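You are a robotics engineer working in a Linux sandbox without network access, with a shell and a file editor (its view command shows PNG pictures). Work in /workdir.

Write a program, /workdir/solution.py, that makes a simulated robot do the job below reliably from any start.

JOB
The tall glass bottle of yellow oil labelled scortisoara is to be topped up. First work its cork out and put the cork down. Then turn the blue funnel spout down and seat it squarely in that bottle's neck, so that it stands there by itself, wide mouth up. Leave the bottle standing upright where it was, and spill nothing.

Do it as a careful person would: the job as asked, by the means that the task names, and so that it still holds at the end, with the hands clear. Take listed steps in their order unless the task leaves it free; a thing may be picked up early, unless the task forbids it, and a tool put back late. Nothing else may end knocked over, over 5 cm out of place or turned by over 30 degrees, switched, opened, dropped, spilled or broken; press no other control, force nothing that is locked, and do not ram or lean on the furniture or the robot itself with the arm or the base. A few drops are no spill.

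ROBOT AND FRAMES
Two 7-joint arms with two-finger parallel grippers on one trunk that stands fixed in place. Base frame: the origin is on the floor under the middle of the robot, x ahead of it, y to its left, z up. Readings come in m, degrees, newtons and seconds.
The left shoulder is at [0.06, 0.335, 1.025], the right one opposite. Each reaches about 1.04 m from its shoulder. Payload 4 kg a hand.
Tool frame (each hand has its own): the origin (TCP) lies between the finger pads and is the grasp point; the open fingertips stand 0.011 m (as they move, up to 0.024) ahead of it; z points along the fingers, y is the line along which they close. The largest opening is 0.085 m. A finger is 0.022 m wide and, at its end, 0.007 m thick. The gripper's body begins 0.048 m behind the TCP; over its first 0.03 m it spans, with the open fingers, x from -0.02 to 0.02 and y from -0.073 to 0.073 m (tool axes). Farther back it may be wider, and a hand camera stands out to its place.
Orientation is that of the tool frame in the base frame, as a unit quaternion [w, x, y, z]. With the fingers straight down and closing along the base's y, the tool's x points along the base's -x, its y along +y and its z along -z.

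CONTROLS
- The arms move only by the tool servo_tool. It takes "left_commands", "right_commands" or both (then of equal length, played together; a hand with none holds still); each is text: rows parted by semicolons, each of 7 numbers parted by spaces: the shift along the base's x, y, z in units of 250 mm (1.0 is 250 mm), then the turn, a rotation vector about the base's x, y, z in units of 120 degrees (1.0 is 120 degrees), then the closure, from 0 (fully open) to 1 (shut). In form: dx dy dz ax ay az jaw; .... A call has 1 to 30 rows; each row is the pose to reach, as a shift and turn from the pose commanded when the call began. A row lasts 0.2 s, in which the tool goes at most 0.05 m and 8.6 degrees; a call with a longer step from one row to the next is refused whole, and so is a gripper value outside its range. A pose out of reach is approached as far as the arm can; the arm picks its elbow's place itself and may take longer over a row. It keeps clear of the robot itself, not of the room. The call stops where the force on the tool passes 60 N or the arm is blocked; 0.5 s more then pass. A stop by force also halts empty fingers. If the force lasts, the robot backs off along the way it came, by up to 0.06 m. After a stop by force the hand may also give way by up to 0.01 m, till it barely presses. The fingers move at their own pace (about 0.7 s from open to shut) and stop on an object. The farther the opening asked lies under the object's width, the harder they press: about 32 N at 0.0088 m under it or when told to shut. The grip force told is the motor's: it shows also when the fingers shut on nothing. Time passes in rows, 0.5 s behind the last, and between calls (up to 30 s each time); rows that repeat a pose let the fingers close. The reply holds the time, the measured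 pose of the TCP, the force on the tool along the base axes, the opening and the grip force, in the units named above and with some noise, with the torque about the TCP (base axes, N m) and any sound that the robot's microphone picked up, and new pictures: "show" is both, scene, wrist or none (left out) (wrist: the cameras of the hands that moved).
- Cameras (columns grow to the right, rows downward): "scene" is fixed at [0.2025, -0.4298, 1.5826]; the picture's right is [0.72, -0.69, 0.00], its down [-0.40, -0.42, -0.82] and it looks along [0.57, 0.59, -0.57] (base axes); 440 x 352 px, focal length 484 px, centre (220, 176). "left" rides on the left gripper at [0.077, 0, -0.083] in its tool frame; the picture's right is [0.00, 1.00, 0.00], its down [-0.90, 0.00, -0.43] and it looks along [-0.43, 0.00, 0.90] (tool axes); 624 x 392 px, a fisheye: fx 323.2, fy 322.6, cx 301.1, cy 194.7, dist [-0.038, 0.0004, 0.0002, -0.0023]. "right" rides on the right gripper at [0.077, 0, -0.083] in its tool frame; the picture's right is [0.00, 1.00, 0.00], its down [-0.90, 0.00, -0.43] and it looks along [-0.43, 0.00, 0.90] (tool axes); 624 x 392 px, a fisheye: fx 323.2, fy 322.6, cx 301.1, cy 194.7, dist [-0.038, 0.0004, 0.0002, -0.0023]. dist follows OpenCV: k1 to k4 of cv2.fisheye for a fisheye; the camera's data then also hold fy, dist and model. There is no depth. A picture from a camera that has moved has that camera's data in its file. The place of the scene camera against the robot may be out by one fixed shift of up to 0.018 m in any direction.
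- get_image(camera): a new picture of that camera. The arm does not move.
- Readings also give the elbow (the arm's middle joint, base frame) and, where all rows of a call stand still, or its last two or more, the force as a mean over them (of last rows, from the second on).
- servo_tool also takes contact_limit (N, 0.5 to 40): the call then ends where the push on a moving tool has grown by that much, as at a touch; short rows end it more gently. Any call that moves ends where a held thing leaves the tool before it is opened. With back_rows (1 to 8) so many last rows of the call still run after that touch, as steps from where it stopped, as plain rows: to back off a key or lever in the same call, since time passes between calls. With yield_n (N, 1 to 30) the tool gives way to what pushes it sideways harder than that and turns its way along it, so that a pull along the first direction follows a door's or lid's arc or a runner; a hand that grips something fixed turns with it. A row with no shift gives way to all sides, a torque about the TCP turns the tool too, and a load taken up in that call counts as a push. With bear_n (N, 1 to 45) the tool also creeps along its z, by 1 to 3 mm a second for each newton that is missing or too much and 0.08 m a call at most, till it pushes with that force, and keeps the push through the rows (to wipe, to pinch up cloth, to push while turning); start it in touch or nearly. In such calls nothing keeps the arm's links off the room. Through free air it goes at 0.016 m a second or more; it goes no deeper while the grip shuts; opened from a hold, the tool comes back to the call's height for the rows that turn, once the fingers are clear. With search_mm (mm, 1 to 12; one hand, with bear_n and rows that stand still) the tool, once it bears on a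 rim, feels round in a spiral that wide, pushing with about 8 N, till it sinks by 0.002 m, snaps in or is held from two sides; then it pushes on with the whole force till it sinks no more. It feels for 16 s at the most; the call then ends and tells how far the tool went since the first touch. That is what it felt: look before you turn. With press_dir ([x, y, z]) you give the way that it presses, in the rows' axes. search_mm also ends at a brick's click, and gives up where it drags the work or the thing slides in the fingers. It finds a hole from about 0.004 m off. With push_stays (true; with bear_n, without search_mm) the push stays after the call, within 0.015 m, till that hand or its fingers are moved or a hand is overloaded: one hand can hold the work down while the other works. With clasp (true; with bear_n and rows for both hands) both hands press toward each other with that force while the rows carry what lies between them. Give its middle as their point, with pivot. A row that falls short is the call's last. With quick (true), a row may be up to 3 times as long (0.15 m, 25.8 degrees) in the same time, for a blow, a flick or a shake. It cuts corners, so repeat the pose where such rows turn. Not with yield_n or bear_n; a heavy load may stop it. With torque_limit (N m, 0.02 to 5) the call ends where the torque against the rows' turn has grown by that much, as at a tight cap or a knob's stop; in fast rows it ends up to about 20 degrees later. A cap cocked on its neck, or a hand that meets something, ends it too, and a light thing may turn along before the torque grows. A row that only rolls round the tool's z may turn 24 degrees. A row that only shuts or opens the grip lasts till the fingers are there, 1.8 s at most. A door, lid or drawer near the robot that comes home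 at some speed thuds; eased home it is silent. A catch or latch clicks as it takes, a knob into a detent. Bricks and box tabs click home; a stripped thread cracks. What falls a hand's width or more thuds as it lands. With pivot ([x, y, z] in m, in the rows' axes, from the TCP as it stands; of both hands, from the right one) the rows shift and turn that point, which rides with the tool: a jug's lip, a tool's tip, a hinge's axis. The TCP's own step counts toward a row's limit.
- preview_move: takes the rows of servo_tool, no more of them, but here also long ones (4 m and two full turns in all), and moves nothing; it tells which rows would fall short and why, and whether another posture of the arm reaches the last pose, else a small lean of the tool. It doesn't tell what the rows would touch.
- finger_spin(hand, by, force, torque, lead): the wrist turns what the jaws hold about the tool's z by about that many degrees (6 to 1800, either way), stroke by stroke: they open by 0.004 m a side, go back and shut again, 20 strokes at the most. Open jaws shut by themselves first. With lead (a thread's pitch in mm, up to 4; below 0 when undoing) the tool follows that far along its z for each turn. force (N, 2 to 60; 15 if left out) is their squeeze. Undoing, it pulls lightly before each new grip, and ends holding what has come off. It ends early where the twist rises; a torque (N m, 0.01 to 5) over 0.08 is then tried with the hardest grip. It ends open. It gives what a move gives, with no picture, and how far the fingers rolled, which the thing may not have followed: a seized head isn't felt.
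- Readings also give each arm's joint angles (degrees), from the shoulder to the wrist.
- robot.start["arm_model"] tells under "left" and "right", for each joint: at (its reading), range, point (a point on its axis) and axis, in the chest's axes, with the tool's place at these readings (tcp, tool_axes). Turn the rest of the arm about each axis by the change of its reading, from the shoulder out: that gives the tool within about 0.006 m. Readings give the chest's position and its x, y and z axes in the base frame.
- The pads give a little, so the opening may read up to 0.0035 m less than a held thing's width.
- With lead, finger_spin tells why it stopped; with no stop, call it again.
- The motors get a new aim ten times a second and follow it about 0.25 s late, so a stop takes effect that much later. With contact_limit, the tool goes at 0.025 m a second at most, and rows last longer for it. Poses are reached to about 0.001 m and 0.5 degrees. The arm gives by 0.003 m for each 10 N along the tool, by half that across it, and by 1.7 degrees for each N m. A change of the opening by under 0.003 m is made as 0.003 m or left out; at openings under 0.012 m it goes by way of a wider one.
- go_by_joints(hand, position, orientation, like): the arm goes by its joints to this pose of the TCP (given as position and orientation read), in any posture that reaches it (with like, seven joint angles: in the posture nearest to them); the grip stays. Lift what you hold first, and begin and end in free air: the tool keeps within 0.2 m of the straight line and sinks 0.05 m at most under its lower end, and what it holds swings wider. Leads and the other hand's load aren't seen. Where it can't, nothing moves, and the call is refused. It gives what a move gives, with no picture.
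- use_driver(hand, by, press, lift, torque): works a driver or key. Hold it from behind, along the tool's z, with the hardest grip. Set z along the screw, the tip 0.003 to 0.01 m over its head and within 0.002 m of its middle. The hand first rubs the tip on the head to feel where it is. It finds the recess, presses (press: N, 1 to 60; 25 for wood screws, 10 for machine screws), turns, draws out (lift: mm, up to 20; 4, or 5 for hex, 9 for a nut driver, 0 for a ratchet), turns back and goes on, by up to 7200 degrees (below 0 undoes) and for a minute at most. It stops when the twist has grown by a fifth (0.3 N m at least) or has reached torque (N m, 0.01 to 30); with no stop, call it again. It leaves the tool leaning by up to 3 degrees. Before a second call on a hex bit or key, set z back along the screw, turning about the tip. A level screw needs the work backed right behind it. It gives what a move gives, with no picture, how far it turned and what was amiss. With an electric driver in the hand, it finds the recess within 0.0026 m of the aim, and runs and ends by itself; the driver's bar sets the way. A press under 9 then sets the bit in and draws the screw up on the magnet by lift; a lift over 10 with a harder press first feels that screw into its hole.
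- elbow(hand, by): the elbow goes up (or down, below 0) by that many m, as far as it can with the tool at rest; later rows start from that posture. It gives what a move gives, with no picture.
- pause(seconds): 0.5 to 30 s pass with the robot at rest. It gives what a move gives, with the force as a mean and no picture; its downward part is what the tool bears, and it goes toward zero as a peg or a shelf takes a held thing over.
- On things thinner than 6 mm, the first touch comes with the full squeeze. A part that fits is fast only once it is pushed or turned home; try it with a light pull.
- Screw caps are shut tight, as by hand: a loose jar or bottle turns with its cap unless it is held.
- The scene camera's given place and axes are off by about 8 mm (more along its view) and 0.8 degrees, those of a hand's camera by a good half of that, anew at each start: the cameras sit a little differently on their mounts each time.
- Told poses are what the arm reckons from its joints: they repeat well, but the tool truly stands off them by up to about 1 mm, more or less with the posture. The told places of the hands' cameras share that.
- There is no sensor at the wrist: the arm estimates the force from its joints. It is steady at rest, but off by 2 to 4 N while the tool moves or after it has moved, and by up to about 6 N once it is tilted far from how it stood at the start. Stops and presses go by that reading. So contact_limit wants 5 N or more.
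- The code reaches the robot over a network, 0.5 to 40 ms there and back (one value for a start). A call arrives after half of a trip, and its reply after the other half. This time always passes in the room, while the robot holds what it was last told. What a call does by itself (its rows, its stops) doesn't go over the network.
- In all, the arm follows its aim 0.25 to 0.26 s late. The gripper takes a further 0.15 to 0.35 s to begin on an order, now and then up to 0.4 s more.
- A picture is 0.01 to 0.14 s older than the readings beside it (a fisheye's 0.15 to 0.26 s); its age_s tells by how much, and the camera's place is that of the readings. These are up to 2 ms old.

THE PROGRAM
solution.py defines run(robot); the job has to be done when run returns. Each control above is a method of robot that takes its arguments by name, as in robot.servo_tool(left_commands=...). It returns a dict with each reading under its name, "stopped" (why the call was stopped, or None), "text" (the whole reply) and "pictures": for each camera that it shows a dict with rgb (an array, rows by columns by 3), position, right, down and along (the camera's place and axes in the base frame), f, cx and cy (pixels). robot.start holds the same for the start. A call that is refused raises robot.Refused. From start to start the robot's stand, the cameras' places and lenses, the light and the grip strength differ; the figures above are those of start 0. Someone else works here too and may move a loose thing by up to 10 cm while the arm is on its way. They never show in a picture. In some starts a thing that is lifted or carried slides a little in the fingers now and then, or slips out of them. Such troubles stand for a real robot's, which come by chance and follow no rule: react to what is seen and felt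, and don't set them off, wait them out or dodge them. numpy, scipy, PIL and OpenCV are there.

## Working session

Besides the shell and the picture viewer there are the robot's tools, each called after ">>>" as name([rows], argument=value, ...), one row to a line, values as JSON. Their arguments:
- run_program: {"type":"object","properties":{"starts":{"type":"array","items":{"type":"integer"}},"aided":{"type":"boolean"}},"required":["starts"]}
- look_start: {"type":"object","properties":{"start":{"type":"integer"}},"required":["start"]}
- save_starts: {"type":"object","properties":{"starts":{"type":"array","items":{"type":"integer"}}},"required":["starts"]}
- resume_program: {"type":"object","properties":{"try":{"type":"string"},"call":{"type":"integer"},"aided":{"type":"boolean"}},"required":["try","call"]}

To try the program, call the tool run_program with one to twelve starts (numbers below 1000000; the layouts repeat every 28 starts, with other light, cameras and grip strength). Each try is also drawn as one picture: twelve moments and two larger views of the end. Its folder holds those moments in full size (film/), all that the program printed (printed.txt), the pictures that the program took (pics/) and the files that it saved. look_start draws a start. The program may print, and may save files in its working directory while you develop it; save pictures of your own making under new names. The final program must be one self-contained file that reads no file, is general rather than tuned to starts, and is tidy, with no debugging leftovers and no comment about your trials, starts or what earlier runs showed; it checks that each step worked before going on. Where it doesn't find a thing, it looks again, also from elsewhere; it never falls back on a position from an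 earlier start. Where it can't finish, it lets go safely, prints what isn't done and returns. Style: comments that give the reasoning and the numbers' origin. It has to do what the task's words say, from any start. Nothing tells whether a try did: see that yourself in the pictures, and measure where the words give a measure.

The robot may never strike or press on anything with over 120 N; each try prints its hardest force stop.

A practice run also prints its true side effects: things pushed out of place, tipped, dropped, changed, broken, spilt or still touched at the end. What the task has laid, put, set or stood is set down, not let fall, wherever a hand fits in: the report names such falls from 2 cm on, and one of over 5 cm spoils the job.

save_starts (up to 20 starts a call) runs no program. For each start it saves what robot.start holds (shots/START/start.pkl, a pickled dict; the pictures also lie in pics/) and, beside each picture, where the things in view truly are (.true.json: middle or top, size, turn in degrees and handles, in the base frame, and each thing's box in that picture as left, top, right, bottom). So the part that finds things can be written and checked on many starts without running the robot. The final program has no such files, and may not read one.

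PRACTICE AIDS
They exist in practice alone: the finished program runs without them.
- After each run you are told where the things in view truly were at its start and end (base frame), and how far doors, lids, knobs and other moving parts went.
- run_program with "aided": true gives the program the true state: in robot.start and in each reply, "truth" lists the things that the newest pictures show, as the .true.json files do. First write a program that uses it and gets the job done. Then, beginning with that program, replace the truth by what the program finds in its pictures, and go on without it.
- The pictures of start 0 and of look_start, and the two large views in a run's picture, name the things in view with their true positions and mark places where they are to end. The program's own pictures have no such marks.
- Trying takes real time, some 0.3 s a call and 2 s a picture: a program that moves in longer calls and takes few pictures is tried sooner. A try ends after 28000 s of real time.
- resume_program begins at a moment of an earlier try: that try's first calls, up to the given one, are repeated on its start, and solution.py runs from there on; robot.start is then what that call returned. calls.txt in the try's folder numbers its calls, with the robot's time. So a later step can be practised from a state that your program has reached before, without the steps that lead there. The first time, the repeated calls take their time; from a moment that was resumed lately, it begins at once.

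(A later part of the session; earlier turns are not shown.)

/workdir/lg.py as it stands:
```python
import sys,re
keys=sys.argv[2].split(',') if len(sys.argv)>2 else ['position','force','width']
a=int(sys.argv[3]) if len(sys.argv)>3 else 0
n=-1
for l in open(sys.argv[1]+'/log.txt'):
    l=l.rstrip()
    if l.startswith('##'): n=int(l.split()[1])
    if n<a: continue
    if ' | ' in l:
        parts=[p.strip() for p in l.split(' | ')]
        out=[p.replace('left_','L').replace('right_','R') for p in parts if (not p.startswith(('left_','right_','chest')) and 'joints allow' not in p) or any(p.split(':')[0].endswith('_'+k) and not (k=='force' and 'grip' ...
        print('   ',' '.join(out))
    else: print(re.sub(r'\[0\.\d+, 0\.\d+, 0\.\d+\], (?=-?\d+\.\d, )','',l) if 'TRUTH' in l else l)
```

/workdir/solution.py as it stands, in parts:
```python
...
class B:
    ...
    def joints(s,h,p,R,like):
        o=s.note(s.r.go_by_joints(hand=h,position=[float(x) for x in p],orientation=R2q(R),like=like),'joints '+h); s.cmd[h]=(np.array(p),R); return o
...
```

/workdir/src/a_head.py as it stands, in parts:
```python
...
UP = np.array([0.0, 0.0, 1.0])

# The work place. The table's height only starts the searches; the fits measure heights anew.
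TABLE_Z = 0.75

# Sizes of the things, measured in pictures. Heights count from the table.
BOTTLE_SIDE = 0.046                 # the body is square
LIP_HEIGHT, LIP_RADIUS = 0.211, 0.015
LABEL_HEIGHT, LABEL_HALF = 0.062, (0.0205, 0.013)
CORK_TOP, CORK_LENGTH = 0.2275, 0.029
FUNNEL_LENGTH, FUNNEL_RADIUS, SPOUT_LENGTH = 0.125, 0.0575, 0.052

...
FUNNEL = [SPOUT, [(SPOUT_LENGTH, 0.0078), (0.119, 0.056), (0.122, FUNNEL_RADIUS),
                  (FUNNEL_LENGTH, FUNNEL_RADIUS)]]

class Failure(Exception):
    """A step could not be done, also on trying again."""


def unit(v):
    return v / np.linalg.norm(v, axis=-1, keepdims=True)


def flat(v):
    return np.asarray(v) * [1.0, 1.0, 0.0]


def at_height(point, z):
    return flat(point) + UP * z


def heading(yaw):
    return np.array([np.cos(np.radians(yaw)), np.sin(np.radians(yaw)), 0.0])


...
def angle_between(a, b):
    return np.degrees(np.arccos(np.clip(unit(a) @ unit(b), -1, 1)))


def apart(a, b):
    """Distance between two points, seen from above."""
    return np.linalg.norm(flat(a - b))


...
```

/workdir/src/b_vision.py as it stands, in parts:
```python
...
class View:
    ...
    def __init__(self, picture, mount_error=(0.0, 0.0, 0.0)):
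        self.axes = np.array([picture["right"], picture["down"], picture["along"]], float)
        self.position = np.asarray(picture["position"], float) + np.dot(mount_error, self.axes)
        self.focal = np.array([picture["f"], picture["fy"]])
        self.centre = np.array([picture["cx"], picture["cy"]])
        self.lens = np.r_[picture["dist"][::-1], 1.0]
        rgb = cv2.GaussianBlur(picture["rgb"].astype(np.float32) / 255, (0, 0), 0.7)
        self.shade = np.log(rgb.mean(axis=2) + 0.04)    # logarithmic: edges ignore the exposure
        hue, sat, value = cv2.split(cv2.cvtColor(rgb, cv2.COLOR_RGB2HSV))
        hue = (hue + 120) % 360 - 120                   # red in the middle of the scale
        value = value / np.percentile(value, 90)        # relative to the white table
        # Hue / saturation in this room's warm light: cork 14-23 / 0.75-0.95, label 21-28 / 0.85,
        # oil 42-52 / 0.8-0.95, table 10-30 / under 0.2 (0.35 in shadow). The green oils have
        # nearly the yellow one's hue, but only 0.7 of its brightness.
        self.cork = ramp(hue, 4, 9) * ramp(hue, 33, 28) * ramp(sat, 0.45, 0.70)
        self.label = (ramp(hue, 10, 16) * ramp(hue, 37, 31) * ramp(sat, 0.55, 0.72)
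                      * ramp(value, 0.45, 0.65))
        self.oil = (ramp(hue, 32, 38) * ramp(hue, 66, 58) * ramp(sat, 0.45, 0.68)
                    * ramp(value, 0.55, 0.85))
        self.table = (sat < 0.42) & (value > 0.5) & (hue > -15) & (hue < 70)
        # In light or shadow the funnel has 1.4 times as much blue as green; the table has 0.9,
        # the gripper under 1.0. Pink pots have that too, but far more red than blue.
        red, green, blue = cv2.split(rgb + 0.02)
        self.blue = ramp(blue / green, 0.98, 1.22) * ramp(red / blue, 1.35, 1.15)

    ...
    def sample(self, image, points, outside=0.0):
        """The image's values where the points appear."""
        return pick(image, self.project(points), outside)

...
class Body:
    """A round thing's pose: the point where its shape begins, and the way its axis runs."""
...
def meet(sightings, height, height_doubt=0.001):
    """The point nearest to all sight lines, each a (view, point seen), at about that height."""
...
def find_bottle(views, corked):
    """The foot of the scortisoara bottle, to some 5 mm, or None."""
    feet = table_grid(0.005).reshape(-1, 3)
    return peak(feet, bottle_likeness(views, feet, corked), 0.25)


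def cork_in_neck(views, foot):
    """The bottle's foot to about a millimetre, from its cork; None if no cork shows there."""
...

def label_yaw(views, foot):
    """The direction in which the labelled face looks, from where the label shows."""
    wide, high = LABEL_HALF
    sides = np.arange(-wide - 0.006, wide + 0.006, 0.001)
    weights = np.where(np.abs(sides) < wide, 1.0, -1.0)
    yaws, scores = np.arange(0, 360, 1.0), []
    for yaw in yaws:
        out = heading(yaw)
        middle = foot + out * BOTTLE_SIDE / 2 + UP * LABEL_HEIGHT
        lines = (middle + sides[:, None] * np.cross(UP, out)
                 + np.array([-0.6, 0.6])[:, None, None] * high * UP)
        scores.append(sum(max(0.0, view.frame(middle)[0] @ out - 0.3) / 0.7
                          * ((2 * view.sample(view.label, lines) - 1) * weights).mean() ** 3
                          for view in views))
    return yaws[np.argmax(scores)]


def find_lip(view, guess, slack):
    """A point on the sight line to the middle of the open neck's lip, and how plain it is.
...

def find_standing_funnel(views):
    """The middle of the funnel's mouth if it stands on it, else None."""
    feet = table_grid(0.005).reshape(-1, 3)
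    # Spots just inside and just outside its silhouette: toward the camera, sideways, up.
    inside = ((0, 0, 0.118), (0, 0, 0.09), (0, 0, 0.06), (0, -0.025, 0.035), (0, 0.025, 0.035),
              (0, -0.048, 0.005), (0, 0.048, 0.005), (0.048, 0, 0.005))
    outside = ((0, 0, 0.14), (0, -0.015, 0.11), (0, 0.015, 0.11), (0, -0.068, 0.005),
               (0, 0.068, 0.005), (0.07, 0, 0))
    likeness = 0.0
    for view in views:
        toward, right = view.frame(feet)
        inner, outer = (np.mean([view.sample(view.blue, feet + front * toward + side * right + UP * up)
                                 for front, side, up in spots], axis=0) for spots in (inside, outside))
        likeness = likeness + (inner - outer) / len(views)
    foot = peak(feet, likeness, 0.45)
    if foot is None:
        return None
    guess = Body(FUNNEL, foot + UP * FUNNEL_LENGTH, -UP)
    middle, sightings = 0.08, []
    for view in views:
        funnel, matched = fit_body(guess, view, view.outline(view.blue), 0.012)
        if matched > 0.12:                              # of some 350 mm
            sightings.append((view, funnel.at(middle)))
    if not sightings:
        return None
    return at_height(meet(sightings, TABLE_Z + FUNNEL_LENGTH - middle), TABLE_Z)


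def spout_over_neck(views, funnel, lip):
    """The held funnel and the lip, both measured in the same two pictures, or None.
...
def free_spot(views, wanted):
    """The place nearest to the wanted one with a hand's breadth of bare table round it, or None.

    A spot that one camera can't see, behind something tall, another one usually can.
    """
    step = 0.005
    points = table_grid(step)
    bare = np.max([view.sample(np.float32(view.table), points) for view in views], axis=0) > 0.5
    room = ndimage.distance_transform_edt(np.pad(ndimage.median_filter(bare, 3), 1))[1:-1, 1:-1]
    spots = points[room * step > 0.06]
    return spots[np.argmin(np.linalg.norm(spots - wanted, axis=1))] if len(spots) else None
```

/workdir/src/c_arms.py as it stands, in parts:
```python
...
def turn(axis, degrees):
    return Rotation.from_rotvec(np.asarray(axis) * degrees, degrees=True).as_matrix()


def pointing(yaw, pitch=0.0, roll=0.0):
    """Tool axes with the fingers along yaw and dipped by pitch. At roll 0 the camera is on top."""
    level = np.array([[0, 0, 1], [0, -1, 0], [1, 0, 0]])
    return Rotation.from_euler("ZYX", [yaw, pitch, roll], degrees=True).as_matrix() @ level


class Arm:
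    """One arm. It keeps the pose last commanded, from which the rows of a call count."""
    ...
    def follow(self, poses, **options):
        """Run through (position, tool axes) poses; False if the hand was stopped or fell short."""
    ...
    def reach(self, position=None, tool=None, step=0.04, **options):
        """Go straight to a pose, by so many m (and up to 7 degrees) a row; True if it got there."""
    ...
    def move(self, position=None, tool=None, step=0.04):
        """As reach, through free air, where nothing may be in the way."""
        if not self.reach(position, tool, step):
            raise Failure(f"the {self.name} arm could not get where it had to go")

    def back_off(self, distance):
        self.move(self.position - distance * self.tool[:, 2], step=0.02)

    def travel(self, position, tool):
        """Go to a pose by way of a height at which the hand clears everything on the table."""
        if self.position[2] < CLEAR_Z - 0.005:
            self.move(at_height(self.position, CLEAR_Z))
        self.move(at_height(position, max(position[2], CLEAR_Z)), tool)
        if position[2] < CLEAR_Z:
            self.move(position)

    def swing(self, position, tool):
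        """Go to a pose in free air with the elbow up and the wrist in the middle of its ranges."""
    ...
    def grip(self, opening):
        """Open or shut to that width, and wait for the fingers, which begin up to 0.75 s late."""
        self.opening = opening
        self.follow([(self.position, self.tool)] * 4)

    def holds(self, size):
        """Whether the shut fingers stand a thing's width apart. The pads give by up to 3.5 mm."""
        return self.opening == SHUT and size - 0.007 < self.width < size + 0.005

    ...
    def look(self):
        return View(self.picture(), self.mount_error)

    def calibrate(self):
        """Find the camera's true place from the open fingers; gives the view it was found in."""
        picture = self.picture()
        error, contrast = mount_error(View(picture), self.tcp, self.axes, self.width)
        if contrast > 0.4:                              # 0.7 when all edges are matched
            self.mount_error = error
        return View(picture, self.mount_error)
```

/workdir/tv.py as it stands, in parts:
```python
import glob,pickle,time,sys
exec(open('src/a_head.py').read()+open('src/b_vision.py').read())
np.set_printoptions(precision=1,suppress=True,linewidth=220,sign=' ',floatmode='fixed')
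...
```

View /workdir/view/v.png

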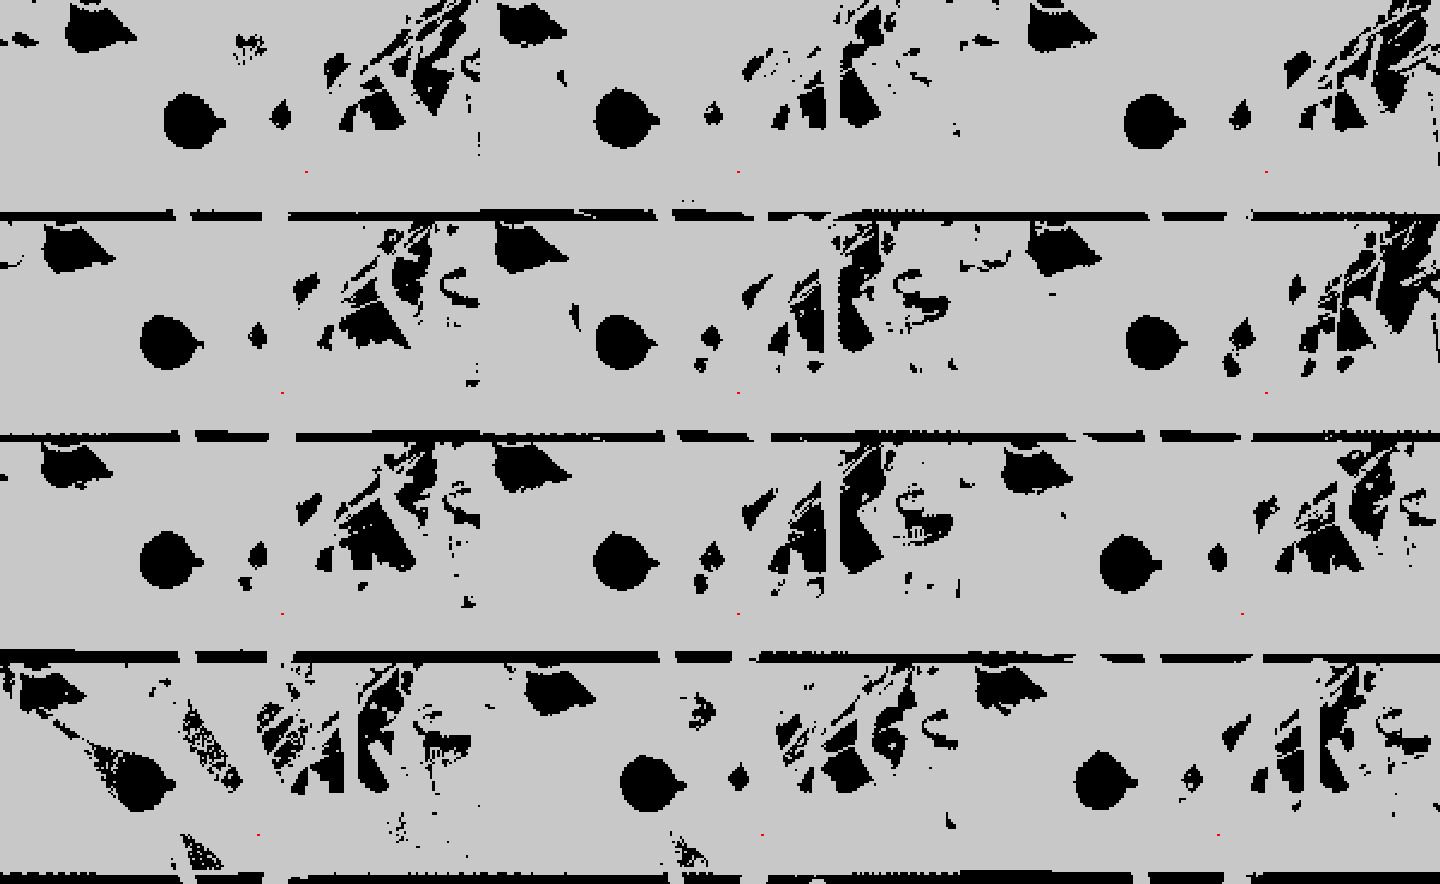

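```bash
cd /workdir && python3 - <<'E'
s=open('src/b_vision.py').read()
s=s.replace("self.table = (sat < 0.42) & (value > 0.5) & (hue > -15) & (hue < 70)","self.table = np.float32((value > 0.5) & (sat < np.where((hue > -15) & (hue < 70), 0.42, 0.1)))")
s=s.replace("view.sample(np.float32(view.table), points)","view.sample(view.table, points)")
s=s.replace('''def label_yaw(''','''def corked_bottle(views):
    foot = find_bottle(views, corked=True)
    return None if foot is None else cork_in_neck(views, foot)


def label_yaw(''')
s=s.replace('''def find_standing_funnel(''','''def open_neck(views):
    """The middle of the uncorked bottle's lip, or None."""
    foot = find_bottle(views, corked=False)
    if foot is None:
        return None
    lips = [(view, *find_lip(view, foot + UP * LIP_HEIGHT, 0.015)) for view in views]
    sightings = [(view, middle) for view, middle, plain in lips if plain > 0.15]
    return meet(sightings, TABLE_Z + LIP_HEIGHT) if sightings else None


def find_standing_funnel(''')
open('src/b_vision.py','w').write(s)
s=open('src/a_head.py').read()
s=s.replace('''TABLE_Z = 0.75
''','''TABLE_Z = 0.75
CLEAR_Z = TABLE_Z + 0.33            # corks reach 0.23, and a hand hangs up to 0.1 under its TCP
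WRIST_X = 0.53                      # chair backs stand at x = 0.4, as high as a low wrist
''').replace('''# The work place. The table's height only starts the searches; the fits measure heights anew.''','''# The work place.''')
s=s.replace('''

class Failure''','''
# The gripper.
OPEN, SHUT = 0.085, 0.0
HAND_LENGTH = 0.31                  # from the wrist to the TCP
TRIES = 5                           # of any one step


class Failure''')
open('src/a_head.py','w').write(s)
E
cat > src/d_job.py <<'E'


# ---------------------------------------------------------------------------------------------
# The job
# ---------------------------------------------------------------------------------------------

# Places from which the left hand overlooks the table: x, y, z, yaw, pitch. The right mirrors them.
LOOKOUTS = ((0.60, 0.22, CLEAR_Z, -22, 12), (0.70, 0.32, CLEAR_Z + 0.05, -45, 22),
            (0.66, 0.12, CLEAR_Z + 0.10, -5, 28))


def lookout(arm, number):
    x, y, z, yaw, pitch = LOOKOUTS[number]
    side = 1 if arm.name == "left" else -1
    return np.array([x, side * y, z]), pointing(side * yaw, pitch)


def stayed(before, now, limit):
    return now is not None and apart(before, now) < limit


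class Job:
    def __init__(self, robot):
        self.left, self.right = Arm(robot, "left"), Arm(robot, "right")
        self.views = []             # the pictures in which a thing was last searched for
        self.bottle = None          # the middle of the bottle's foot
        self.cork_spot = None

    # Looking ---------------------------------------------------------------------------------

    def get_ready(self):
        for arm in (self.left, self.right):
            arm.swing(*lookout(arm, 0))
            arm.calibrate()

    def search(self, what, find, *arms):
        """Look for a thing from where these hands are, and then from the lookouts."""
        for number in (None, *range(len(LOOKOUTS))):
            if number is not None:
                for arm in arms:
                    arm.travel(*lookout(arm, number))
            self.views = [arm.look() for arm in arms]
            found = find(self.views)
            if found is not None:
                return found
        raise Failure(f"{what} was not found")

    def watch_bottle(self):
        """Put the right camera square to the left hand's view, over the other bottles' corks."""
        self.right.travel(at_height(self.bottle - 0.135 * heading(47), TABLE_Z + 0.28),
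                          pointing(47, 15))

    # The bottle ------------------------------------------------------------------------------

    def hold_bottle(self):
        """Take the bottle by two flat sides, so that it neither lifts nor turns with its cork."""
        left = self.left
        for _ in range(TRIES):
            self.bottle = self.search("the scortisoara bottle", corked_bottle, left, self.right)
            if self.reach_bottle():
                left.grip(SHUT)
                if left.holds(BOTTLE_SIDE):
                    return
            self.release_bottle()
            left.travel(*lookout(left, 0))
        raise Failure("the bottle could not be gripped")

    def reach_bottle(self):
        """Bring the fingers round the bottle by stages; False if it is moved meanwhile."""
        left, right = self.left, self.right

        def approach(views):
            # Of the bottle's four sides, take the one that the left arm meets from its own side.
            return (label_yaw(views, self.bottle) + 85) % 90 - 85

        yaw = approach(self.views)
        self.watch_bottle()
        left.travel(self.bottle - 0.10 * heading(yaw) + 0.20 * UP, pointing(yaw))
        views = [left.look(), right.look()]
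        foot, watched = cork_in_neck(views, self.bottle), cork_in_neck(views[1:], self.bottle)
        if watched is None or not stayed(self.bottle, foot, 0.015):
            return False
        self.bottle = foot
        self.views += views
        yaw = approach(views)
        for back in (0.07, 0.0):
            # 0.11 up is just under the bottle's shoulder, and leaves the neck to the other hand.
            left.move(foot - back * heading(yaw) + 0.11 * UP, pointing(yaw), step=0.02)
            if not stayed(watched, cork_in_neck([right.look()], watched), 0.003):
                return False
        return True

    def release_bottle(self):
        self.left.grip(OPEN)
        self.left.back_off(0.06)

    # The cork --------------------------------------------------------------------------------

    def pull_cork(self):
        right = self.right
        # In front of the bottle and to the right of the left hand, the table is empty as a rule.
        self.cork_spot = free_spot(self.views, self.bottle + 0.12 * heading(205))
        if self.cork_spot is None:
            raise Failure("there is no room on the table for the cork")
        # Dipped by 28 degrees, the hand clears the left one, and can later reach the table.
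        tool = pointing(15, 28)
        for _ in range(TRIES):
            views = [right.look()]
            right.opening = 0.047
            right.move(self.bottle + CORK_TOP * UP - 0.07 * tool[:, 2], tool)
            foot = cork_in_neck([*views, right.look()], self.bottle)
            if foot is not None:
                self.bottle = foot
                # Here the pads cover the cork, and their lowest corner just clears the lip.
                right.move(foot + (CORK_TOP + 0.0025) * UP - 0.004 * tool[:, 2], step=0.015)
                right.grip(SHUT)
                if self.work_cork_out():
                    return
                right.grip(0.047)
                right.back_off(0.05)
            right.opening = OPEN
            self.watch_bottle()
        raise Failure("the cork did not come out")

    def work_cork_out(self):
        """Twist the cork to and fro while drawing it up; True if it is then free and in the hand."""
        right = self.right
        if not right.holds(CORK_WIDTH):
            return False
        start, tool = right.position, right.tool
        # 13 mm of it are in the neck; 30 mm leave room for the give of both arms.
        right.follow([(start + 0.002 * row * UP, turn(UP, 8 * np.sin(row * np.pi / 3)) @ tool)
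                      for row in range(1, 16)])
        if not right.holds(CORK_WIDTH):
            return False
        # A cork that is still in the neck won't come sideways.
        if not right.reach(right.position - 0.025 * unit(flat(tool[:, 2])), contact_limit=10):
            right.reach(start, tool, step=0.01)
            return False
        return right.holds(CORK_WIDTH)

    def put_cork_down(self):
        right, spot = self.right, self.cork_spot
        right.move(at_height(spot, TABLE_Z + 0.2), step=0.03)
        right.move(spot + 0.055 * UP, step=0.03)
        if not right.holds(CORK_WIDTH):
            raise Failure("the cork slipped from the fingers")
        # The cork's foot is 34 mm under the TCP. A stop well above that is only noise.
        for _ in range(TRIES):
            right.reach(spot + 0.024 * UP, step=0.005, contact_limit=5)
            if right.tcp[2] < TABLE_Z + 0.042:
                break
        right.grip(0.043)
        right.move(right.position - 0.05 * right.tool[:, 2] + 0.02 * UP, step=0.02)
        right.opening = OPEN

    # The funnel ------------------------------------------------------------------------------

    def take_funnel(self):
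        """Take the standing funnel by the root of its spout, with level fingers."""
        left = self.left
        for _ in range(TRIES):
            left.opening = OPEN
            left.travel(*lookout(left, 0))
            if self.reach_funnel(self.search("the funnel", find_standing_funnel, left, self.right)):
                left.grip(SHUT)
                left.move(at_height(left.position, TABLE_Z + 0.17), step=0.015)
                if left.holds(SPOUT_WIDTH):
                    return
                left.grip(OPEN)
        raise Failure("the funnel could not be picked up")

    def reach_funnel(self, foot):
        """Bring the fingers round the spout by stages; False if the funnel is moved meanwhile."""
        left = self.left
        # The nearer the funnel, the more from the side, to keep the wrist beyond the chair.
        yaw = -np.degrees(np.arccos(np.clip((foot[0] - WRIST_X) / (HAND_LENGTH + 0.06), 0.4, 0.9)))
        left.travel(foot - 0.09 * heading(yaw) + 0.21 * UP, pointing(yaw))
        # At last the pads lie just above the cone, with the spout 5 mm ahead of the TCP.
        for back, height, limit in ((0.07, 0.11, 0.02), (0.005, 0.087, 0.008)):
            seen = find_standing_funnel([left.look()])
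            if not stayed(foot, seen, limit):
                return False
            foot = seen
            left.move(foot - back * heading(yaw) + height * UP, step=0.015)
        return True

    def turn_funnel_over(self):
        """Roll the hand over beside the bottle, beyond the 0.12 that the funnel sweeps."""
        left = self.left
        left.move(at_height(self.bottle + 0.19 * heading(93), TABLE_Z + 0.17), pointing(-25), step=0.02)
        way = -1 if left.joints[6] > 0 else 1           # toward the middle of the wrist's range
        for roll in (90, 180):
            left.move(tool=pointing(-25, 0, way * roll))
        if not left.holds(SPOUT_WIDTH):
            raise Failure("the funnel slipped from the fingers")

    def aim_funnel(self):
        """Hold the spout upright, 8 mm over the middle of the neck; gives the lip, or None."""
        left, right = self.left, self.right
        lip = self.search("the open bottle", open_neck, right)
        self.bottle = at_height(lip, TABLE_Z)
        self.watch_bottle()
        # The tip and the axis in the tool's axes, as gripped; the pictures then correct them.
        tip, axis = np.array([0.038, 0.0, 0.005]), np.array([-1.0, 0.0, 0.0])
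        left.travel(lip + 0.02 * UP - left.tool @ tip, left.tool)
        for _ in range(2 * TRIES):
            views = [left.look(), right.look()]
            if not left.holds(SPOUT_WIDTH):
                raise Failure("the funnel slipped from the fingers")
            seen = spout_over_neck(views, Body(FUNNEL, left.tcp + left.axes @ tip, left.axes @ axis), lip)
            if seen is None:
                return None
            funnel, lip = seen
            tip, axis = (funnel.origin - left.tcp) @ left.axes, funnel.axis @ left.axes
            lean, miss = angle_between(funnel.axis, UP), lip + 0.008 * UP - funnel.origin
            print('aim', (miss * 1e3).round(1), round(lean, 1), (tip * 1e3).round(1), lip.round(4))
            # The spout has 1.8 mm of play in the neck, and the lean is seen to 1.5 degrees.
            if apart(lip, funnel.origin) < 0.0007 and abs(miss[2]) < 0.005 and lean < 3:
                return lip
            upright = turn(unit(np.cross(funnel.axis, UP)), lean if lean >= 3 else 0)
            pivot = left.position + left.tool @ tip
            left.move(pivot + miss - upright @ left.tool @ tip, upright @ left.tool, step=0.01)
        return None

    def seat_funnel(self):
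        left = self.left
        for _ in range(TRIES):
            lip = self.aim_funnel()
            if lip is None:
                continue
            hover = left.position
            # Down till the fingers, 11 mm under the TCP, are 2 mm short of the lip.
            left.reach(at_height(hover, TABLE_Z + LIP_HEIGHT + 0.013), step=0.004, contact_limit=5)
            print('down', (hover - left.tcp).round(4))
            if hover[2] - left.tcp[2] > 0.02:
                break
            left.move(hover, step=0.01)                 # the tip has met the lip
        else:
            raise Failure("the spout did not go into the neck")
        # As the fingers part, the cone slides down between them, so the funnel sinks and doesn't fall.
        for opening in (0.0205, 0.027, 0.034, 0.043, 0.06):
            left.grip(opening)
        left.back_off(0.1)
        left.look(), self.right.look()


def run(robot):
    job = Job(robot)
    try:
        job.get_ready()
        job.hold_bottle()
        job.pull_cork()
        job.put_cork_down()
        job.watch_bottle()
        job.release_bottle()
        job.take_funnel()
        job.turn_funnel_over()
        job.seat_funnel()
    except (Failure, robot.Refused) as trouble:
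        print("Not done:", trouble)
E
sed -i 's/^CORK_TOP, CORK_LENGTH = 0.2275, 0.029/CORK_TOP, CORK_LENGTH, CORK_WIDTH = 0.2275, 0.029, 0.0215/; s/^FUNNEL_LENGTH, FUNNEL_RADIUS, SPOUT_LENGTH = 0.125, 0.0575, 0.052/FUNNEL_LENGTH, FUNNEL_RADIUS = 0.125, 0.0575\nSPOUT_LENGTH, SPOUT_WIDTH = 0.052, 0.018/' src/a_head.py
cat > src/z_dev.py <<'E'


# ---- DEV ONLY: logging wrapper ----
import pickle as _pk, sys as _sys, traceback as _tb
class _Log:
    def __init__(s, robot):
        s.r=robot; s.Refused=robot.Refused; s.start=robot.start; s.n=0; s.pics=[]; s.last={}; s.truth={}; s.f=open('log.txt','w')
        s.note(robot.start,'start')
    def note(s,o,tag):
        s.last.update({k:v for k,v in o.items() if k.startswith(('left_','right_'))})
        for t in o.get('truth',[]) or []:
            if 'centre' not in t: continue
            old=s.truth.get(t['name'])
            same=[u for u in o['truth'] if u['name']==t['name']]
            if old is None: t=max(same,key=lambda u:u['centre'][1])
            else: t=min(same,key=lambda u:np.linalg.norm(np.array(u['centre'])-old['centre']))
            if old is None or np.linalg.norm(np.array(t['centre'])-old['centre'])<.125 or t['name']=='funnel' or t['centre'][1]>old['centre'][1]: s.truth[t['name']]=t
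        print('##',s.n,tag,'\n   ',o['text'].replace('\n',' | '),file=s.f)
        if o.get('truth'): print('    TRUTH',[(t['name'],t['centre'],t.get('size'),t.get('yaw'),t.get('tilt')) for t in s.truth.values() if t['name'] in ('cork','funnel','oil bottle')],file=s.f)
        s.f.flush()
        for c,p in (o.get('pictures') or {}).items(): s.pics.append(dict(p,cam=c,tag='#%d '%s.n+tag,truth=o.get('truth'),read=dict(s.last)))
        s.n+=1
        return o
    def __getattr__(s,name):
        def call(**kw):
            fr=_sys._getframe(1); st=[]
            while fr and fr.f_code.co_name!='run':
                if isinstance(fr.f_locals.get('self'),Job): st.append(fr.f_code.co_name)
                fr=fr.f_back
            who=kw.get('camera') or kw.get('hand') or ' '.join(k[:-9] for k in kw if k.endswith('_commands'))
            return s.note(getattr(s.r,name)(**kw),'%s %s %s'%('<'.join(st[:2]),name,who))
        return call
_run=run
def run(robot):
    log=_Log(robot)
    try: _run(log)
    finally: _pk.dump(log.pics,open('pics.pkl','wb'))
E
cat > build.sh <<'E'
#!/bin/bash
cd /workdir
cat src/a_head.py src/b_vision.py src/c_arms.py src/d_job.py > final.py
if [ "$1" = final ]; then cp final.py solution.py; else cat final.py src/z_dev.py $1 > solution.py; fi
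python3 -m py_compile solution.py && wc -l solution.py
E
chmod +x build.sh && cp solution.py aided_old.py && ./build.sh
```

```text
866 solution.py
```

>>> run_program(starts=[3,11], aided=true)

```text
start 3: the program ran to its end; ended at 194 s after 171 calls; force stops 0; side effects: funnel is still touched; picture: runs/012_start3/film.png
truly, at the start (base frame, m): oil bottle middle [0.889, -0.088, 0.855], turned -52.0 degrees; funnel middle [0.88, 0.09, 0.812], turned -90.0 degrees
truly, at the end (base frame, m): oil bottle middle [0.89, -0.088, 0.855], turned -53.0 degrees; funnel middle [0.896, -0.082, 1.029], turned 47.0 degrees; cork middle [0.883, -0.226, 0.964], turned -16.0 degrees; cork middle [0.884, -0.303, 0.963], turned -1.0 degrees; cork middle [0.97, -0.266, 0.968], turned -15.0 degrees; oil bottle middle [0.883, -0.226, 0.856], turned -16.0 degrees; cork middle [0.889, -0.381, 0.965], turned -36.0 degrees; oil bottle middle [0.884, -0.303, 0.855], turned -1.0 degrees; oil bottle middle [0.97, -0.266, 0.858], turned -15.0 degrees; cork middle [0.784, -0.133, 0.764], turned -77.0 degrees; cork middle [0.95, -0.386, 0.966], turned -35.0 degrees; oil bottle middle [0.889, -0.381, 0.856], turned -36.0 degrees; oil bottle middle [0.95, -0.386, 0.857], turned -35.0 degrees; tall paper cup middle [1.098, 0.202, 0.801], turned -22.0 degrees; pliers handle middle [1.071, -0.377, 0.762], turned to -0.0 degrees (shut 0.0, open 7.0)
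truly, parts that move: tare button slides from 0 (shut) to 1 (open) mm: -0 at the start, -0 to -0 on the way, -0 at the end; pliers handle turns from 0 (shut) to 7 (open) degrees: -0 at the start, -0 to -0 on the way, -0 at the end; scale power button slides from 0 (shut) to 1 (open) mm: -0 at the start, -0 to -0 on the way, -0 at the end
aim [ -0.3  -2.8 -16.6] 1.3 [35.  -2.1  5.3] [ 0.8882 -0.0893  0.9603]
aim [  0.   -3.5 -16.8] 1.0 [34.8 -1.7  4.8] [ 0.8881 -0.0891  0.9603]
aim [  1.2  -3.  -17.1] 0.8 [34.3 -2.2  4. ] [ 0.8881 -0.0893  0.9605]
aim [ 0.7 -1.6 -0.4] 2.1 [33.  -1.4  2.9] [ 0.8881 -0.0893  0.9613]
Not done: the spout did not go into the neck

start 11: the program ran to its end; ended at 124 s after 96 calls; force stops 0; side effects: none; picture: runs/012_start11/film.png
truly, at the start (base frame, m): oil bottle middle [0.889, -0.038, 0.855], turned -52.0 degrees; funnel middle [0.88, 0.14, 0.812], turned -90.0 degrees
truly, at the end (base frame, m): oil bottle middle [0.887, -0.042, 0.855], turned -52.0 degrees; funnel middle [0.894, -0.035, 0.984], turned 40.0 degrees; cork middle [0.883, -0.176, 0.964], turned -16.0 degrees; cork middle [0.884, -0.253, 0.963], turned -1.0 degrees; cork middle [0.97, -0.216, 0.968], turned -15.0 degrees; cork middle [0.889, -0.331, 0.965], turned -36.0 degrees; oil bottle middle [0.883, -0.176, 0.856], turned -16.0 degrees; cork middle [0.785, -0.093, 0.764], turned -52.0 degrees; oil bottle middle [0.884, -0.253, 0.855], turned -1.0 degrees; cork middle [0.95, -0.336, 0.966], turned -35.0 degrees; oil bottle middle [0.97, -0.216, 0.858], turned -15.0 degrees; oil bottle middle [0.889, -0.331, 0.856], turned -36.0 degrees; oil bottle middle [0.95, -0.336, 0.857], turned -35.0 degrees; tare button middle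 [0.829, -0.469, 0.769], slid to -0.0 (shut 0.0, open 0.001); pliers handle middle [1.071, -0.327, 0.762], turned to -0.0 degrees (shut 0.0, open 7.0); tall paper cup middle [1.098, 0.252, 0.801], turned -22.0 degrees
truly, parts that move: tare button slides from 0 (shut) to 1 (open) mm: -0 at the start, -0 to -0 on the way, -0 at the end; pliers handle turns from 0 (shut) to 7 (open) degrees: -0 at the start, -0 to -0 on the way, -0 at the end; scale power button slides from 0 (shut) to 1 (open) mm: -0 at the start, -0 to -0 on the way, -0 at the end
aim [  2.2   3.8 -12.8] 1.1 [37.1 -0.2  5.3] [ 0.8869 -0.042   0.9606]
aim [ 0.  -0.7 -0. ] 0.6 [37.  -0.1  4.4] [ 0.8866 -0.0419  0.9612]
aim [ 0.5  0.1 -0.5] 0.5 [36.8 -0.3  4.7] [ 0.8866 -0.042   0.9607]
down [ 0.0003 -0.0007  0.0328]
```

```bash
cd /workdir && python3 - <<'E'
import pickle
P=pickle.load(open('runs/012_start3/pics.pkl','rb'))
for i,p in enumerate(P): print(i,p['tag'],p['read']['left_position'])
E
python3 lg.py runs/012_start3 position,force,width 64 | head -90 | cut -c1-220
```

```text
0 #0 start [0.3625, 0.1008, 1.1509]
1 #0 start [0.3625, 0.1008, 1.1509]
2 #0 start [0.3625, 0.1008, 1.1509]
3 #3 get_ready get_image left [0.5996, 0.2198, 1.0802]
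4 #6 get_ready get_image right [0.5996, 0.2198, 1.0802]
5 #8 search<hold_bottle get_image left [0.5996, 0.2198, 1.0802]
6 #10 search<hold_bottle get_image right [0.5996, 0.2198, 1.0802]
7 #16 reach_bottle<hold_bottle get_image left [0.8387, 0.0006, 0.9504]
8 #18 reach_bottle<hold_bottle get_image right [0.8387, 0.0006, 0.9503]
9 #21 reach_bottle<hold_bottle get_image right [0.8474, -0.0301, 0.8607]
10 #24 reach_bottle<hold_bottle get_image right [0.8898, -0.0859, 0.8612]
11 #27 pull_cork get_image right [0.8895, -0.0862, 0.8612]
12 #30 pull_cork get_image right [0.8896, -0.0862, 0.8612]
13 #48 search<take_funnel get_image left [0.6003, 0.2201, 1.0805]
14 #50 search<take_funnel get_image right [0.6003, 0.2201, 1.0804]
15 #54 reach_funnel<take_funnel get_image left [0.7978, 0.1408, 0.9603]
16 #57 reach_funnel<take_funnel get_image left [0.8156, 0.1322, 0.8607]
17 #61 search<take_funnel get_image left [0.6001, 0.2199, 1.0806]
18 #63 search<take_funnel get_image right [0.6001, 0.2199, 1.0806]
19 #67 reach_funnel<take_funnel get_image left [0.7977, 0.1405, 0.961]
20 #70 reach_funnel<take_funnel get_image left [0.8153, 0.1316, 0.8605]
21 #78 search<aim_funnel get_image right [0.8786, 0.1014, 0.9209]
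22 #82 search<aim_funnel get_image right [0.8788, 0.1016, 0.9208]
23 #89 aim_funnel<seat_funnel get_image left [0.8846, -0.0823, 1.0198]
24 #91 aim_funnel<seat_funnel get_image right [0.8846, -0.0824, 1.0197]
25 #94 aim_funnel<seat_funnel get_image left [0.8843, -0.086, 1.0027]
26 #96 aim_funnel<seat_funnel get_image right [0.8843, -0.0859, 1.0028]
27 #98 search<aim_funnel get_image right [0.8843, -0.0859, 1.0028]
28 #102 search<aim_funnel get_image right [0.8843, -0.0859, 1.0028]
29 #109 aim_funnel<seat_funnel get_image left [0.8788, -0.0694, 1.0196]
30 #111 aim_funnel<seat_funnel get_image right [0.8788, -0.0694, 1.0196]
31 #113 search<aim_funnel get_image right [0.8788, -0.0694, 1.0196]
32 #117 search<aim_funnel get_image right [0.8788, -0.0693, 1.0197]
33 #124 aim_funnel<seat_funnel get_image left [0.8845, -0.082, 1.0198]
34 #126 aim_funnel<seat_funnel get_image right [0.8845, -0.082, 1.0197]
35 #129 aim_funnel<seat_funnel get_image left [0.885, -0.0862, 1.0029]
36 #131 aim_funnel<seat_funnel get_image right [0.885, -0.0862, 1.0028]
37 #133 search<aim_funnel get_image right [0.885, -0.0862, 1.0028]
38 #137 search<aim_funnel get_image right [0.885, -0.0864, 1.0029]
39 #144 aim_funnel<seat_funnel get_image left [0.8792, -0.0696, 1.0194]
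40 #146 aim_funnel<seat_funnel get_image right [0.8792, -0.0696, 1.0193]
41 #148 search<aim_funnel get_image right [0.8792, -0.0696, 1.0193]
42 #152 search<aim_funnel get_image right [0.8791, -0.0696, 1.0196]
43 #159 aim_funnel<seat_funnel get_image left [0.8842, -0.0826, 1.0198]
44 #161 aim_funnel<seat_funnel get_image right [0.8842, -0.0826, 1.0198]
45 #164 aim_funnel<seat_funnel get_image left [0.8853, -0.0853, 1.0027]
46 #166 aim_funnel<seat_funnel get_image right [0.8854, -0.0853, 1.0026]
47 #169 aim_funnel<seat_funnel get_image left [0.8857, -0.0873, 1.002]
48 #171 aim_funnel<seat_funnel get_image right [0.8856, -0.0874, 1.0019]
## 64 reach_funnel<take_funnel servo_tool left
    t: 93.6 Lposition: [0.7979, 0.1413, 1.0812] Lforce: [2.3, 2.4, -2.0] Lwidth: 0.0853 Rposition: [0.7959, -0.1869, 1.0302] Rforce: [-3.4, -2.4, 4.0] Rwidth: 0.0853
    TRUTH [('oil bottle', [0.89, -0.088, 0.855], -53.0, 0), ('funnel', [0.88, 0.09, 0.812], -90.0, 0), ('cork', [0.785, -0.133, 0.932], -52.0, 1)]
## 65 reach_funnel<take_funnel servo_tool left
    t: 95.7 Lposition: [0.7977, 0.1404, 0.9613] Lforce: [0.0, 2.6, -2.3] Lwidth: 0.0853 Rposition: [0.7959, -0.187, 1.0302] Rforce: [-3.3, -2.4, 3.9] Rwidth: 0.0853
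    TRUTH [('oil bottle', [0.89, -0.088, 0.855], -53.0, 0), ('funnel', [0.88, 0.09, 0.812], -90.0, 0), ('cork', [0.785, -0.133, 0.932], -52.0, 1)]
## 66 reach_funnel<take_funnel pause
    t: 96.7 Lposition: [0.7977, 0.1405, 0.961] Lforce: [0.0, 2.6, -2.3] Lwidth: 0.0853 Rposition: [0.7959, -0.187, 1.0302] Rforce: [-3.4, -2.4, 3.9] Rwidth: 0.0853
    TRUTH [('oil bottle', [0.89, -0.088, 0.855], -53.0, 0), ('funnel', [0.88, 0.09, 0.812], -90.0, 0), ('cork', [0.785, -0.133, 0.932], -52.0, 1)]
## 67 reach_funnel<take_funnel get_image left
    taken
    TRUTH [('oil bottle', [0.89, -0.088, 0.855], -53.0, 0), ('funnel', [0.88, 0.09, 0.812], -90.0, 0), ('cork', [0.785, -0.133, 0.932], -52.0, 1)]
## 68 reach_funnel<take_funnel servo_tool left
    t: 98.8 Lposition: [0.8153, 0.1318, 0.861] Lforce: [2.5, 3.7, -2.0] Lwidth: 0.0853 Rposition: [0.7959, -0.187, 1.0303] Rforce: [-3.2, -2.6, 3.8] Rwidth: 0.0853
    TRUTH [('oil bottle', [0.89, -0.088, 0.855], -53.0, 0), ('funnel', [0.88, 0.09, 0.812], -90.0, 0), ('cork', [0.785, -0.133, 0.932], -52.0, 1)]
## 69 reach_funnel<take_funnel pause
    t: 99.8 Lposition: [0.8153, 0.1316, 0.8605] Lforce: [2.3, 3.5, -3.5] Lwidth: 0.0853 Rposition: [0.7959, -0.1871, 1.0302] Rforce: [-3.4, -2.4, 4.0] Rwidth: 0.0853
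    TRUTH [('oil bottle', [0.89, -0.088, 0.855], -53.0, 0), ('funnel', [0.88, 0.09, 0.812], -90.0, 0), ('cork', [0.785, -0.133, 0.932], -52.0, 1)]
## 70 reach_funnel<take_funnel get_image left
    taken
    TRUTH [('oil bottle', [0.89, -0.088, 0.855], -53.0, 0), ('funnel', [0.88, 0.09, 0.812], -90.0, 0), ('cork', [0.785, -0.133, 0.932], -52.0, 1)]
## 71 reach_funnel<take_funnel servo_tool left
    t: 101.6 Lposition: [0.8747, 0.1026, 0.8375] Lforce: [1.7, 2.9, -4.8] Lwidth: 0.0853 Rposition: [0.7959, -0.187, 1.0304] Rforce: [-2.9, -2.5, 3.8] Rwidth: 0.0853
    TRUTH [('oil bottle', [0.89, -0.088, 0.855], -53.0, 0), ('funnel', [0.88, 0.09, 0.812], -90.0, 0), ('cork', [0.785, -0.133, 0.932], -52.0, 1)]
## 72 take_funnel servo_tool left
    t: 103.9 Lposition: [0.8746, 0.1025, 0.8373] Lforce: [0.8, 2.1, -4.0] Lwidth: 0.018 Rposition: [0.7959, -0.187, 1.0302] Rforce: [-3.2, -2.4, 4.0] Rwidth: 0.0853
    TRUTH [('oil bottle', [0.89, -0.088, 0.855], -53.0, 0), ('funnel', [0.88, 0.09, 0.813], -90.0, 0), ('cork', [0.785, -0.133, 0.932], -52.0, 1)]
## 73 take_funnel servo_tool left
    t: 105.6 Lposition: [0.8737, 0.1028, 0.9201] Lforce: [3.1, 3.2, -1.8] Lwidth: 0.018 Rposition: [0.7959, -0.187, 1.0301] Rforce: [-3.0, -2.3, 3.7] Rwidth: 0.0853
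    TRUTH [('oil bottle', [0.89, -0.088, 0.855], -53.0, 0), ('funnel', [0.879, 0.09, 0.893], -90.0, 1), ('cork', [0.785, -0.133, 0.932], -52.0, 1)]
## 74 turn_funnel_over servo_tool left
    t: 106.4 Lposition: [0.8783, 0.1015, 0.9201] Lforce: [0.2, 2.4, -2.1] Lwidth: 0.018 Rposition: [0.7959, -0.187, 1.0302] Rforce: [-3.0, -2.3, 3.7] Rwidth: 0.0853
    TRUTH [('oil bottle', [0.89, -0.088, 0.855], -53.0, 0), ('funnel', [0.884, 0.089, 0.893], -90.0, 1), ('cork', [0.785, -0.133, 0.932], -52.0, 1)]
## 75 turn_funnel_over servo_tool left
    t: 109.5 Lposition: [0.8784, 0.1011, 0.9205] Lforce: [1.6, 4.3, -4.2] Lwidth: 0.018 Rposition: [0.7959, -0.1871, 1.0302] Rforce: [-3.0, -2.5, 3.6] Rwidth: 0.0853
    TRUTH [('oil bottle', [0.89, -0.088, 0.855], -53.0, 0), ('funnel', [0.899, 0.122, 0.912], -22.0, 91), ('cork', [0.785, -0.133, 0.932], -52.0, 1)]
## 76 turn_funnel_over servo_tool left
    t: 112.9 Lposition: [0.8786, 0.1015, 0.9209] Lforce: [1.0, 2.7, -1.7] Lwidth: 0.018 Rposition: [0.7959, -0.1871, 1.0302] Rforce: [-2.9, -2.2, 3.6] Rwidth: 0.0853
    TRUTH [('oil bottle', [0.89, -0.088, 0.855], -53.0, 0), ('funnel', [0.891, 0.105, 0.948], 40.0, 179), ('cork', [0.785, -0.133, 0.932], -52.0, 1)]
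## 77 search<aim_funnel pause
    t: 114.0 Lposition: [0.8786, 0.1014, 0.9209] Lforce: [1.1, 2.8, -1.8] Lwidth: 0.018 Rposition: [0.7959, -0.187, 1.0302] Rforce: [-2.9, -2.4, 3.8] Rwidth: 0.0853
    TRUTH [('oil bottle', [0.89, -0.088, 0.855], -53.0, 0), ('funnel', [0.891, 0.105, 0.949], 40.0, 179), ('cork', [0.785, -0.133, 0.932], -52.0, 1)]
## 78 search<aim_funnel get_image right
    taken
    TRUTH [('oil bottle', [0.89, -0.088, 0.855], -53.0, 0), ('funnel', [0.891, 0.105, 0.949], 40.0, 179), ('cork', [0.785, -0.133, 0.932], -52.0, 1)]
## 79 search<aim_funnel servo_tool right
    t: 115.0 Lposition: [0.8787, 0.1014, 0.9209] Lforce: [0.2, 1.6, -2.3] Lwidth: 0.018 Rposition: [0.7967, -0.1868, 1.0797] Rforce: [-3.3, -2.1, 3.4] Rwidth: 0.0847
    TRUTH [('oil bottle', [0.89, -0.088, 0.855], -53.0, 0), ('funnel', [0.891, 0.105, 0.948], 40.0, 179), ('cork', [0.785, -0.133, 0.932], -52.0, 1)]
## 80 search<aim_funnel servo_tool right
    t: 117.3 Lposition: [0.8788, 0.1016, 0.9207] Lforce: [-0.3, 2.1, -2.5] Lwidth: 0.018 Rposition: [0.6006, -0.2196, 1.0802] Rforce: [-2.0, -1.5, 2.7] Rwidth: 0.0847
    TRUTH [('oil bottle', [0.89, -0.088, 0.855], -53.0, 0), ('funnel', [0.891, 0.105, 0.948], 40.0, 179), ('cork', [0.785, -0.133, 0.932], -52.0, 1)]
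## 81 search<aim_funnel pause
    t: 118.3 Lposition: [0.8788, 0.1016, 0.9208] Lforce: [-0.3, 2.2, -2.4] Lwidth: 0.018 Rposition: [0.6005, -0.2196, 1.0801] Rforce: [-2.2, -1.5, 2.9] Rwidth: 0.0847
    TRUTH [('oil bottle', [0.89, -0.088, 0.855], -53.0, 0), ('funnel', [0.891, 0.105, 0.948], 40.0, 179), ('cork', [0.785, -0.133, 0.932], -52.0, 1)]
## 82 search<aim_funnel get_image right
    taken
    TRUTH [('oil bottle', [0.89, -0.088, 0.855], -53.0, 0), ('funnel', [0.891, 0.105, 0.948], 40.0, 179), ('cork', [0.785, -0.133, 0.932], -52.0, 1)]
## 83 watch_bottle<aim_funnel servo_tool right
    t: 120.9 Lposition: [0.8788, 0.1016, 0.9207] Lforce: [-0.1, 3.7, -3.7] Lwidth: 0.018 Rposition: [0.7971, -0.1841, 1.08] Rforce: [-2.8, -0.6, 3.5] Rwidth: 0.0853
    TRUTH [('oil bottle', [0.89, -0.088, 0.855], -53.0, 0), ('funnel', [0.891, 0.105, 0.948], 40.0, 179), ('cork', [0.785, -0.133, 0.932], -52.0, 1)]
## 84 watch_bottle<aim_funnel servo_tool right
    t: 122.0 Lposition: [0.8788, 0.1016, 0.9208] Lforce: [0.2, 4.0, -3.9] Lwidth: 0.018 Rposition: [0.7959, -0.184, 1.031] Rforce: [-4.0, -1.3, 2.5] Rwidth: 0.0853
    TRUTH [('oil bottle', [0.89, -0.088, 0.855], -53.0, 0), ('funnel', [0.891, 0.105, 0.948], 40.0, 179), ('cork', [0.785, -0.133, 0.932], -52.0, 1)]
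## 85 aim_funnel<seat_funnel servo_tool left
    t: 123.5 Lposition: [0.8785, 0.1017, 1.0805] Lforce: [1.9, 2.5, -3.7] Lwidth: 0.018 Rposition: [0.7962, -0.1839, 1.0305] Rforce: [-3.8, -1.5, 2.6] Rwidth: 0.0853
    TRUTH [('oil bottle', [0.89, -0.088, 0.855], -53.0, 0), ('funnel', [0.89, 0.106, 1.108], 44.0, 179), ('cork', [0.785, -0.133, 0.932], -52.0, 1)]
## 86 aim_funnel<seat_funnel servo_tool left
    t: 125.1 Lposition: [0.8847, -0.082, 1.0801] Lforce: [0.7, 3.2, -2.4] Lwidth: 0.018 Rposition: [0.7961, -0.1839, 1.0307] Rforce: [-4.3, -0.9, 2.5] Rwidth: 0.0853
    TRUTH [('oil bottle', [0.89, -0.088, 0.855], -53.0, 0), ('funnel', [0.896, -0.078, 1.107], 44.0, 179), ('cork', [0.785, -0.133, 0.932], -52.0, 1)]
## 87 aim_funnel<seat_funnel servo_tool left
    t: 126.2 Lposition: [0.8845, -0.0825, 1.0198] Lforce: [0.5, 3.5, -2.0] Lwidth: 0.018 Rposition: [0.7962, -0.184, 1.0305] Rforce: [-4.4, -0.8, 2.5] Rwidth: 0.0853
    TRUTH [('oil bottle', [0.89, -0.088, 0.855], -53.0, 0), ('funnel', [0.896, -0.078, 1.047], 44.0, 179), ('cork', [0.785, -0.133, 0.932], -52.0, 1)]
## 88 aim_funnel<seat_funnel pause
    t: 127.2 Lposition: [0.8846, -0.0823, 1.0198] Lforce: [0.7, 3.7, -1.9] Lwidth: 0.018 Rposition: [0.7962, -0.184, 1.0306] Rforce: [-4.2, -0.8, 2.5] Rwidth: 0.0853
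    TRUTH [('oil bottle', [0.89, -0.088, 0.855], -53.0, 0), ('funnel', [0.896, -0.078, 1.047], 44.0, 179), ('cork', [0.785, -0.133, 0.932], -52.0, 1)]
## 89 aim_funnel<seat_funnel get_image left
    taken
    TRUTH [('oil bottle', [0.89, -0.088, 0.855], -53.0, 0), ('funnel', [0.896, -0.078, 1.047], 44.0, 179), ('cork', [0.785, -0.133, 0.932], -52.0, 1)]
## 90 aim_funnel<seat_funnel pause
    t: 128.3 Lposition: [0.8846, -0.0824, 1.0197] Lforce: [0.8, 3.8, -2.2] Lwidth: 0.018 Rposition: [0.7962, -0.184, 1.0306] Rforce: [-4.2, -1.1, 2.4] Rwidth: 0.0853
    TRUTH [('oil bottle', [0.89, -0.088, 0.855], -53.0, 0), ('funnel', [0.896, -0.078, 1.047], 44.0, 179), ('cork', [0.785, -0.133, 0.932], -52.0, 1)]
## 91 aim_funnel<seat_funnel get_image right
    taken
    TRUTH [('oil bottle', [0.89, -0.088, 0.855], -53.0, 0), ('funnel', [0.896, -0.078, 1.047], 44.0, 179), ('cork', [0.785, -0.133, 0.932], -52.0, 1)]
## 92 aim_funnel<seat_funnel servo_tool left
    t: 129.5 Lposition: [0.8836, -0.0857, 1.0037] Lforce: [2.0, 3.0, -4.5] Lwidth: 0.018 Rposition: [0.7962, -0.184, 1.0306] Rforce: [-4.4, -1.0, 2.5] Rwidth: 0.0853
    TRUTH [('oil bottle', [0.89, -0.088, 0.855], -53.0, 0), ('funnel', [0.895, -0.081, 1.031], 44.0, 179), ('cork', [0.785, -0.133, 0.932], -52.0, 1)]
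## 93 aim_funnel<seat_funnel pause
    t: 130.6 Lposition: [0.8843, -0.086, 1.0027] Lforce: [1.1, 3.4, -4.3] Lwidth: 0.018 Rposition: [0.7962, -0.184, 1.0306] Rforce: [-4.3, -0.9, 2.5] Rwidth: 0.0853
    TRUTH [('oil bottle', [0.89, -0.088, 0.855], -53.0, 0), ('funnel', [0.896, -0.082, 1.03], 44.0, 179), ('cork', [0.785, -0.133, 0.932], -52.0, 1)]Traceback (most recent call last):
  File "/workdir/lg.py", line 13, in <module>
    else: print(re.sub(r'\[0\.\d+, 0\.\d+, 0\.\d+\], (?=-?\d+\.\d, )','',l) if 'TRUTH' in l else l)
          ~~~~~^^^^^^^^^^^^^^^^^^^^^^^^^^^^^^^^^^^^^^^^^^^^^^^^^^^^^^^^^^^^^^^^^^^^^^^^^^^^^^^^^^^^
BrokenPipeError: [Errno 32] Broken pipe
```

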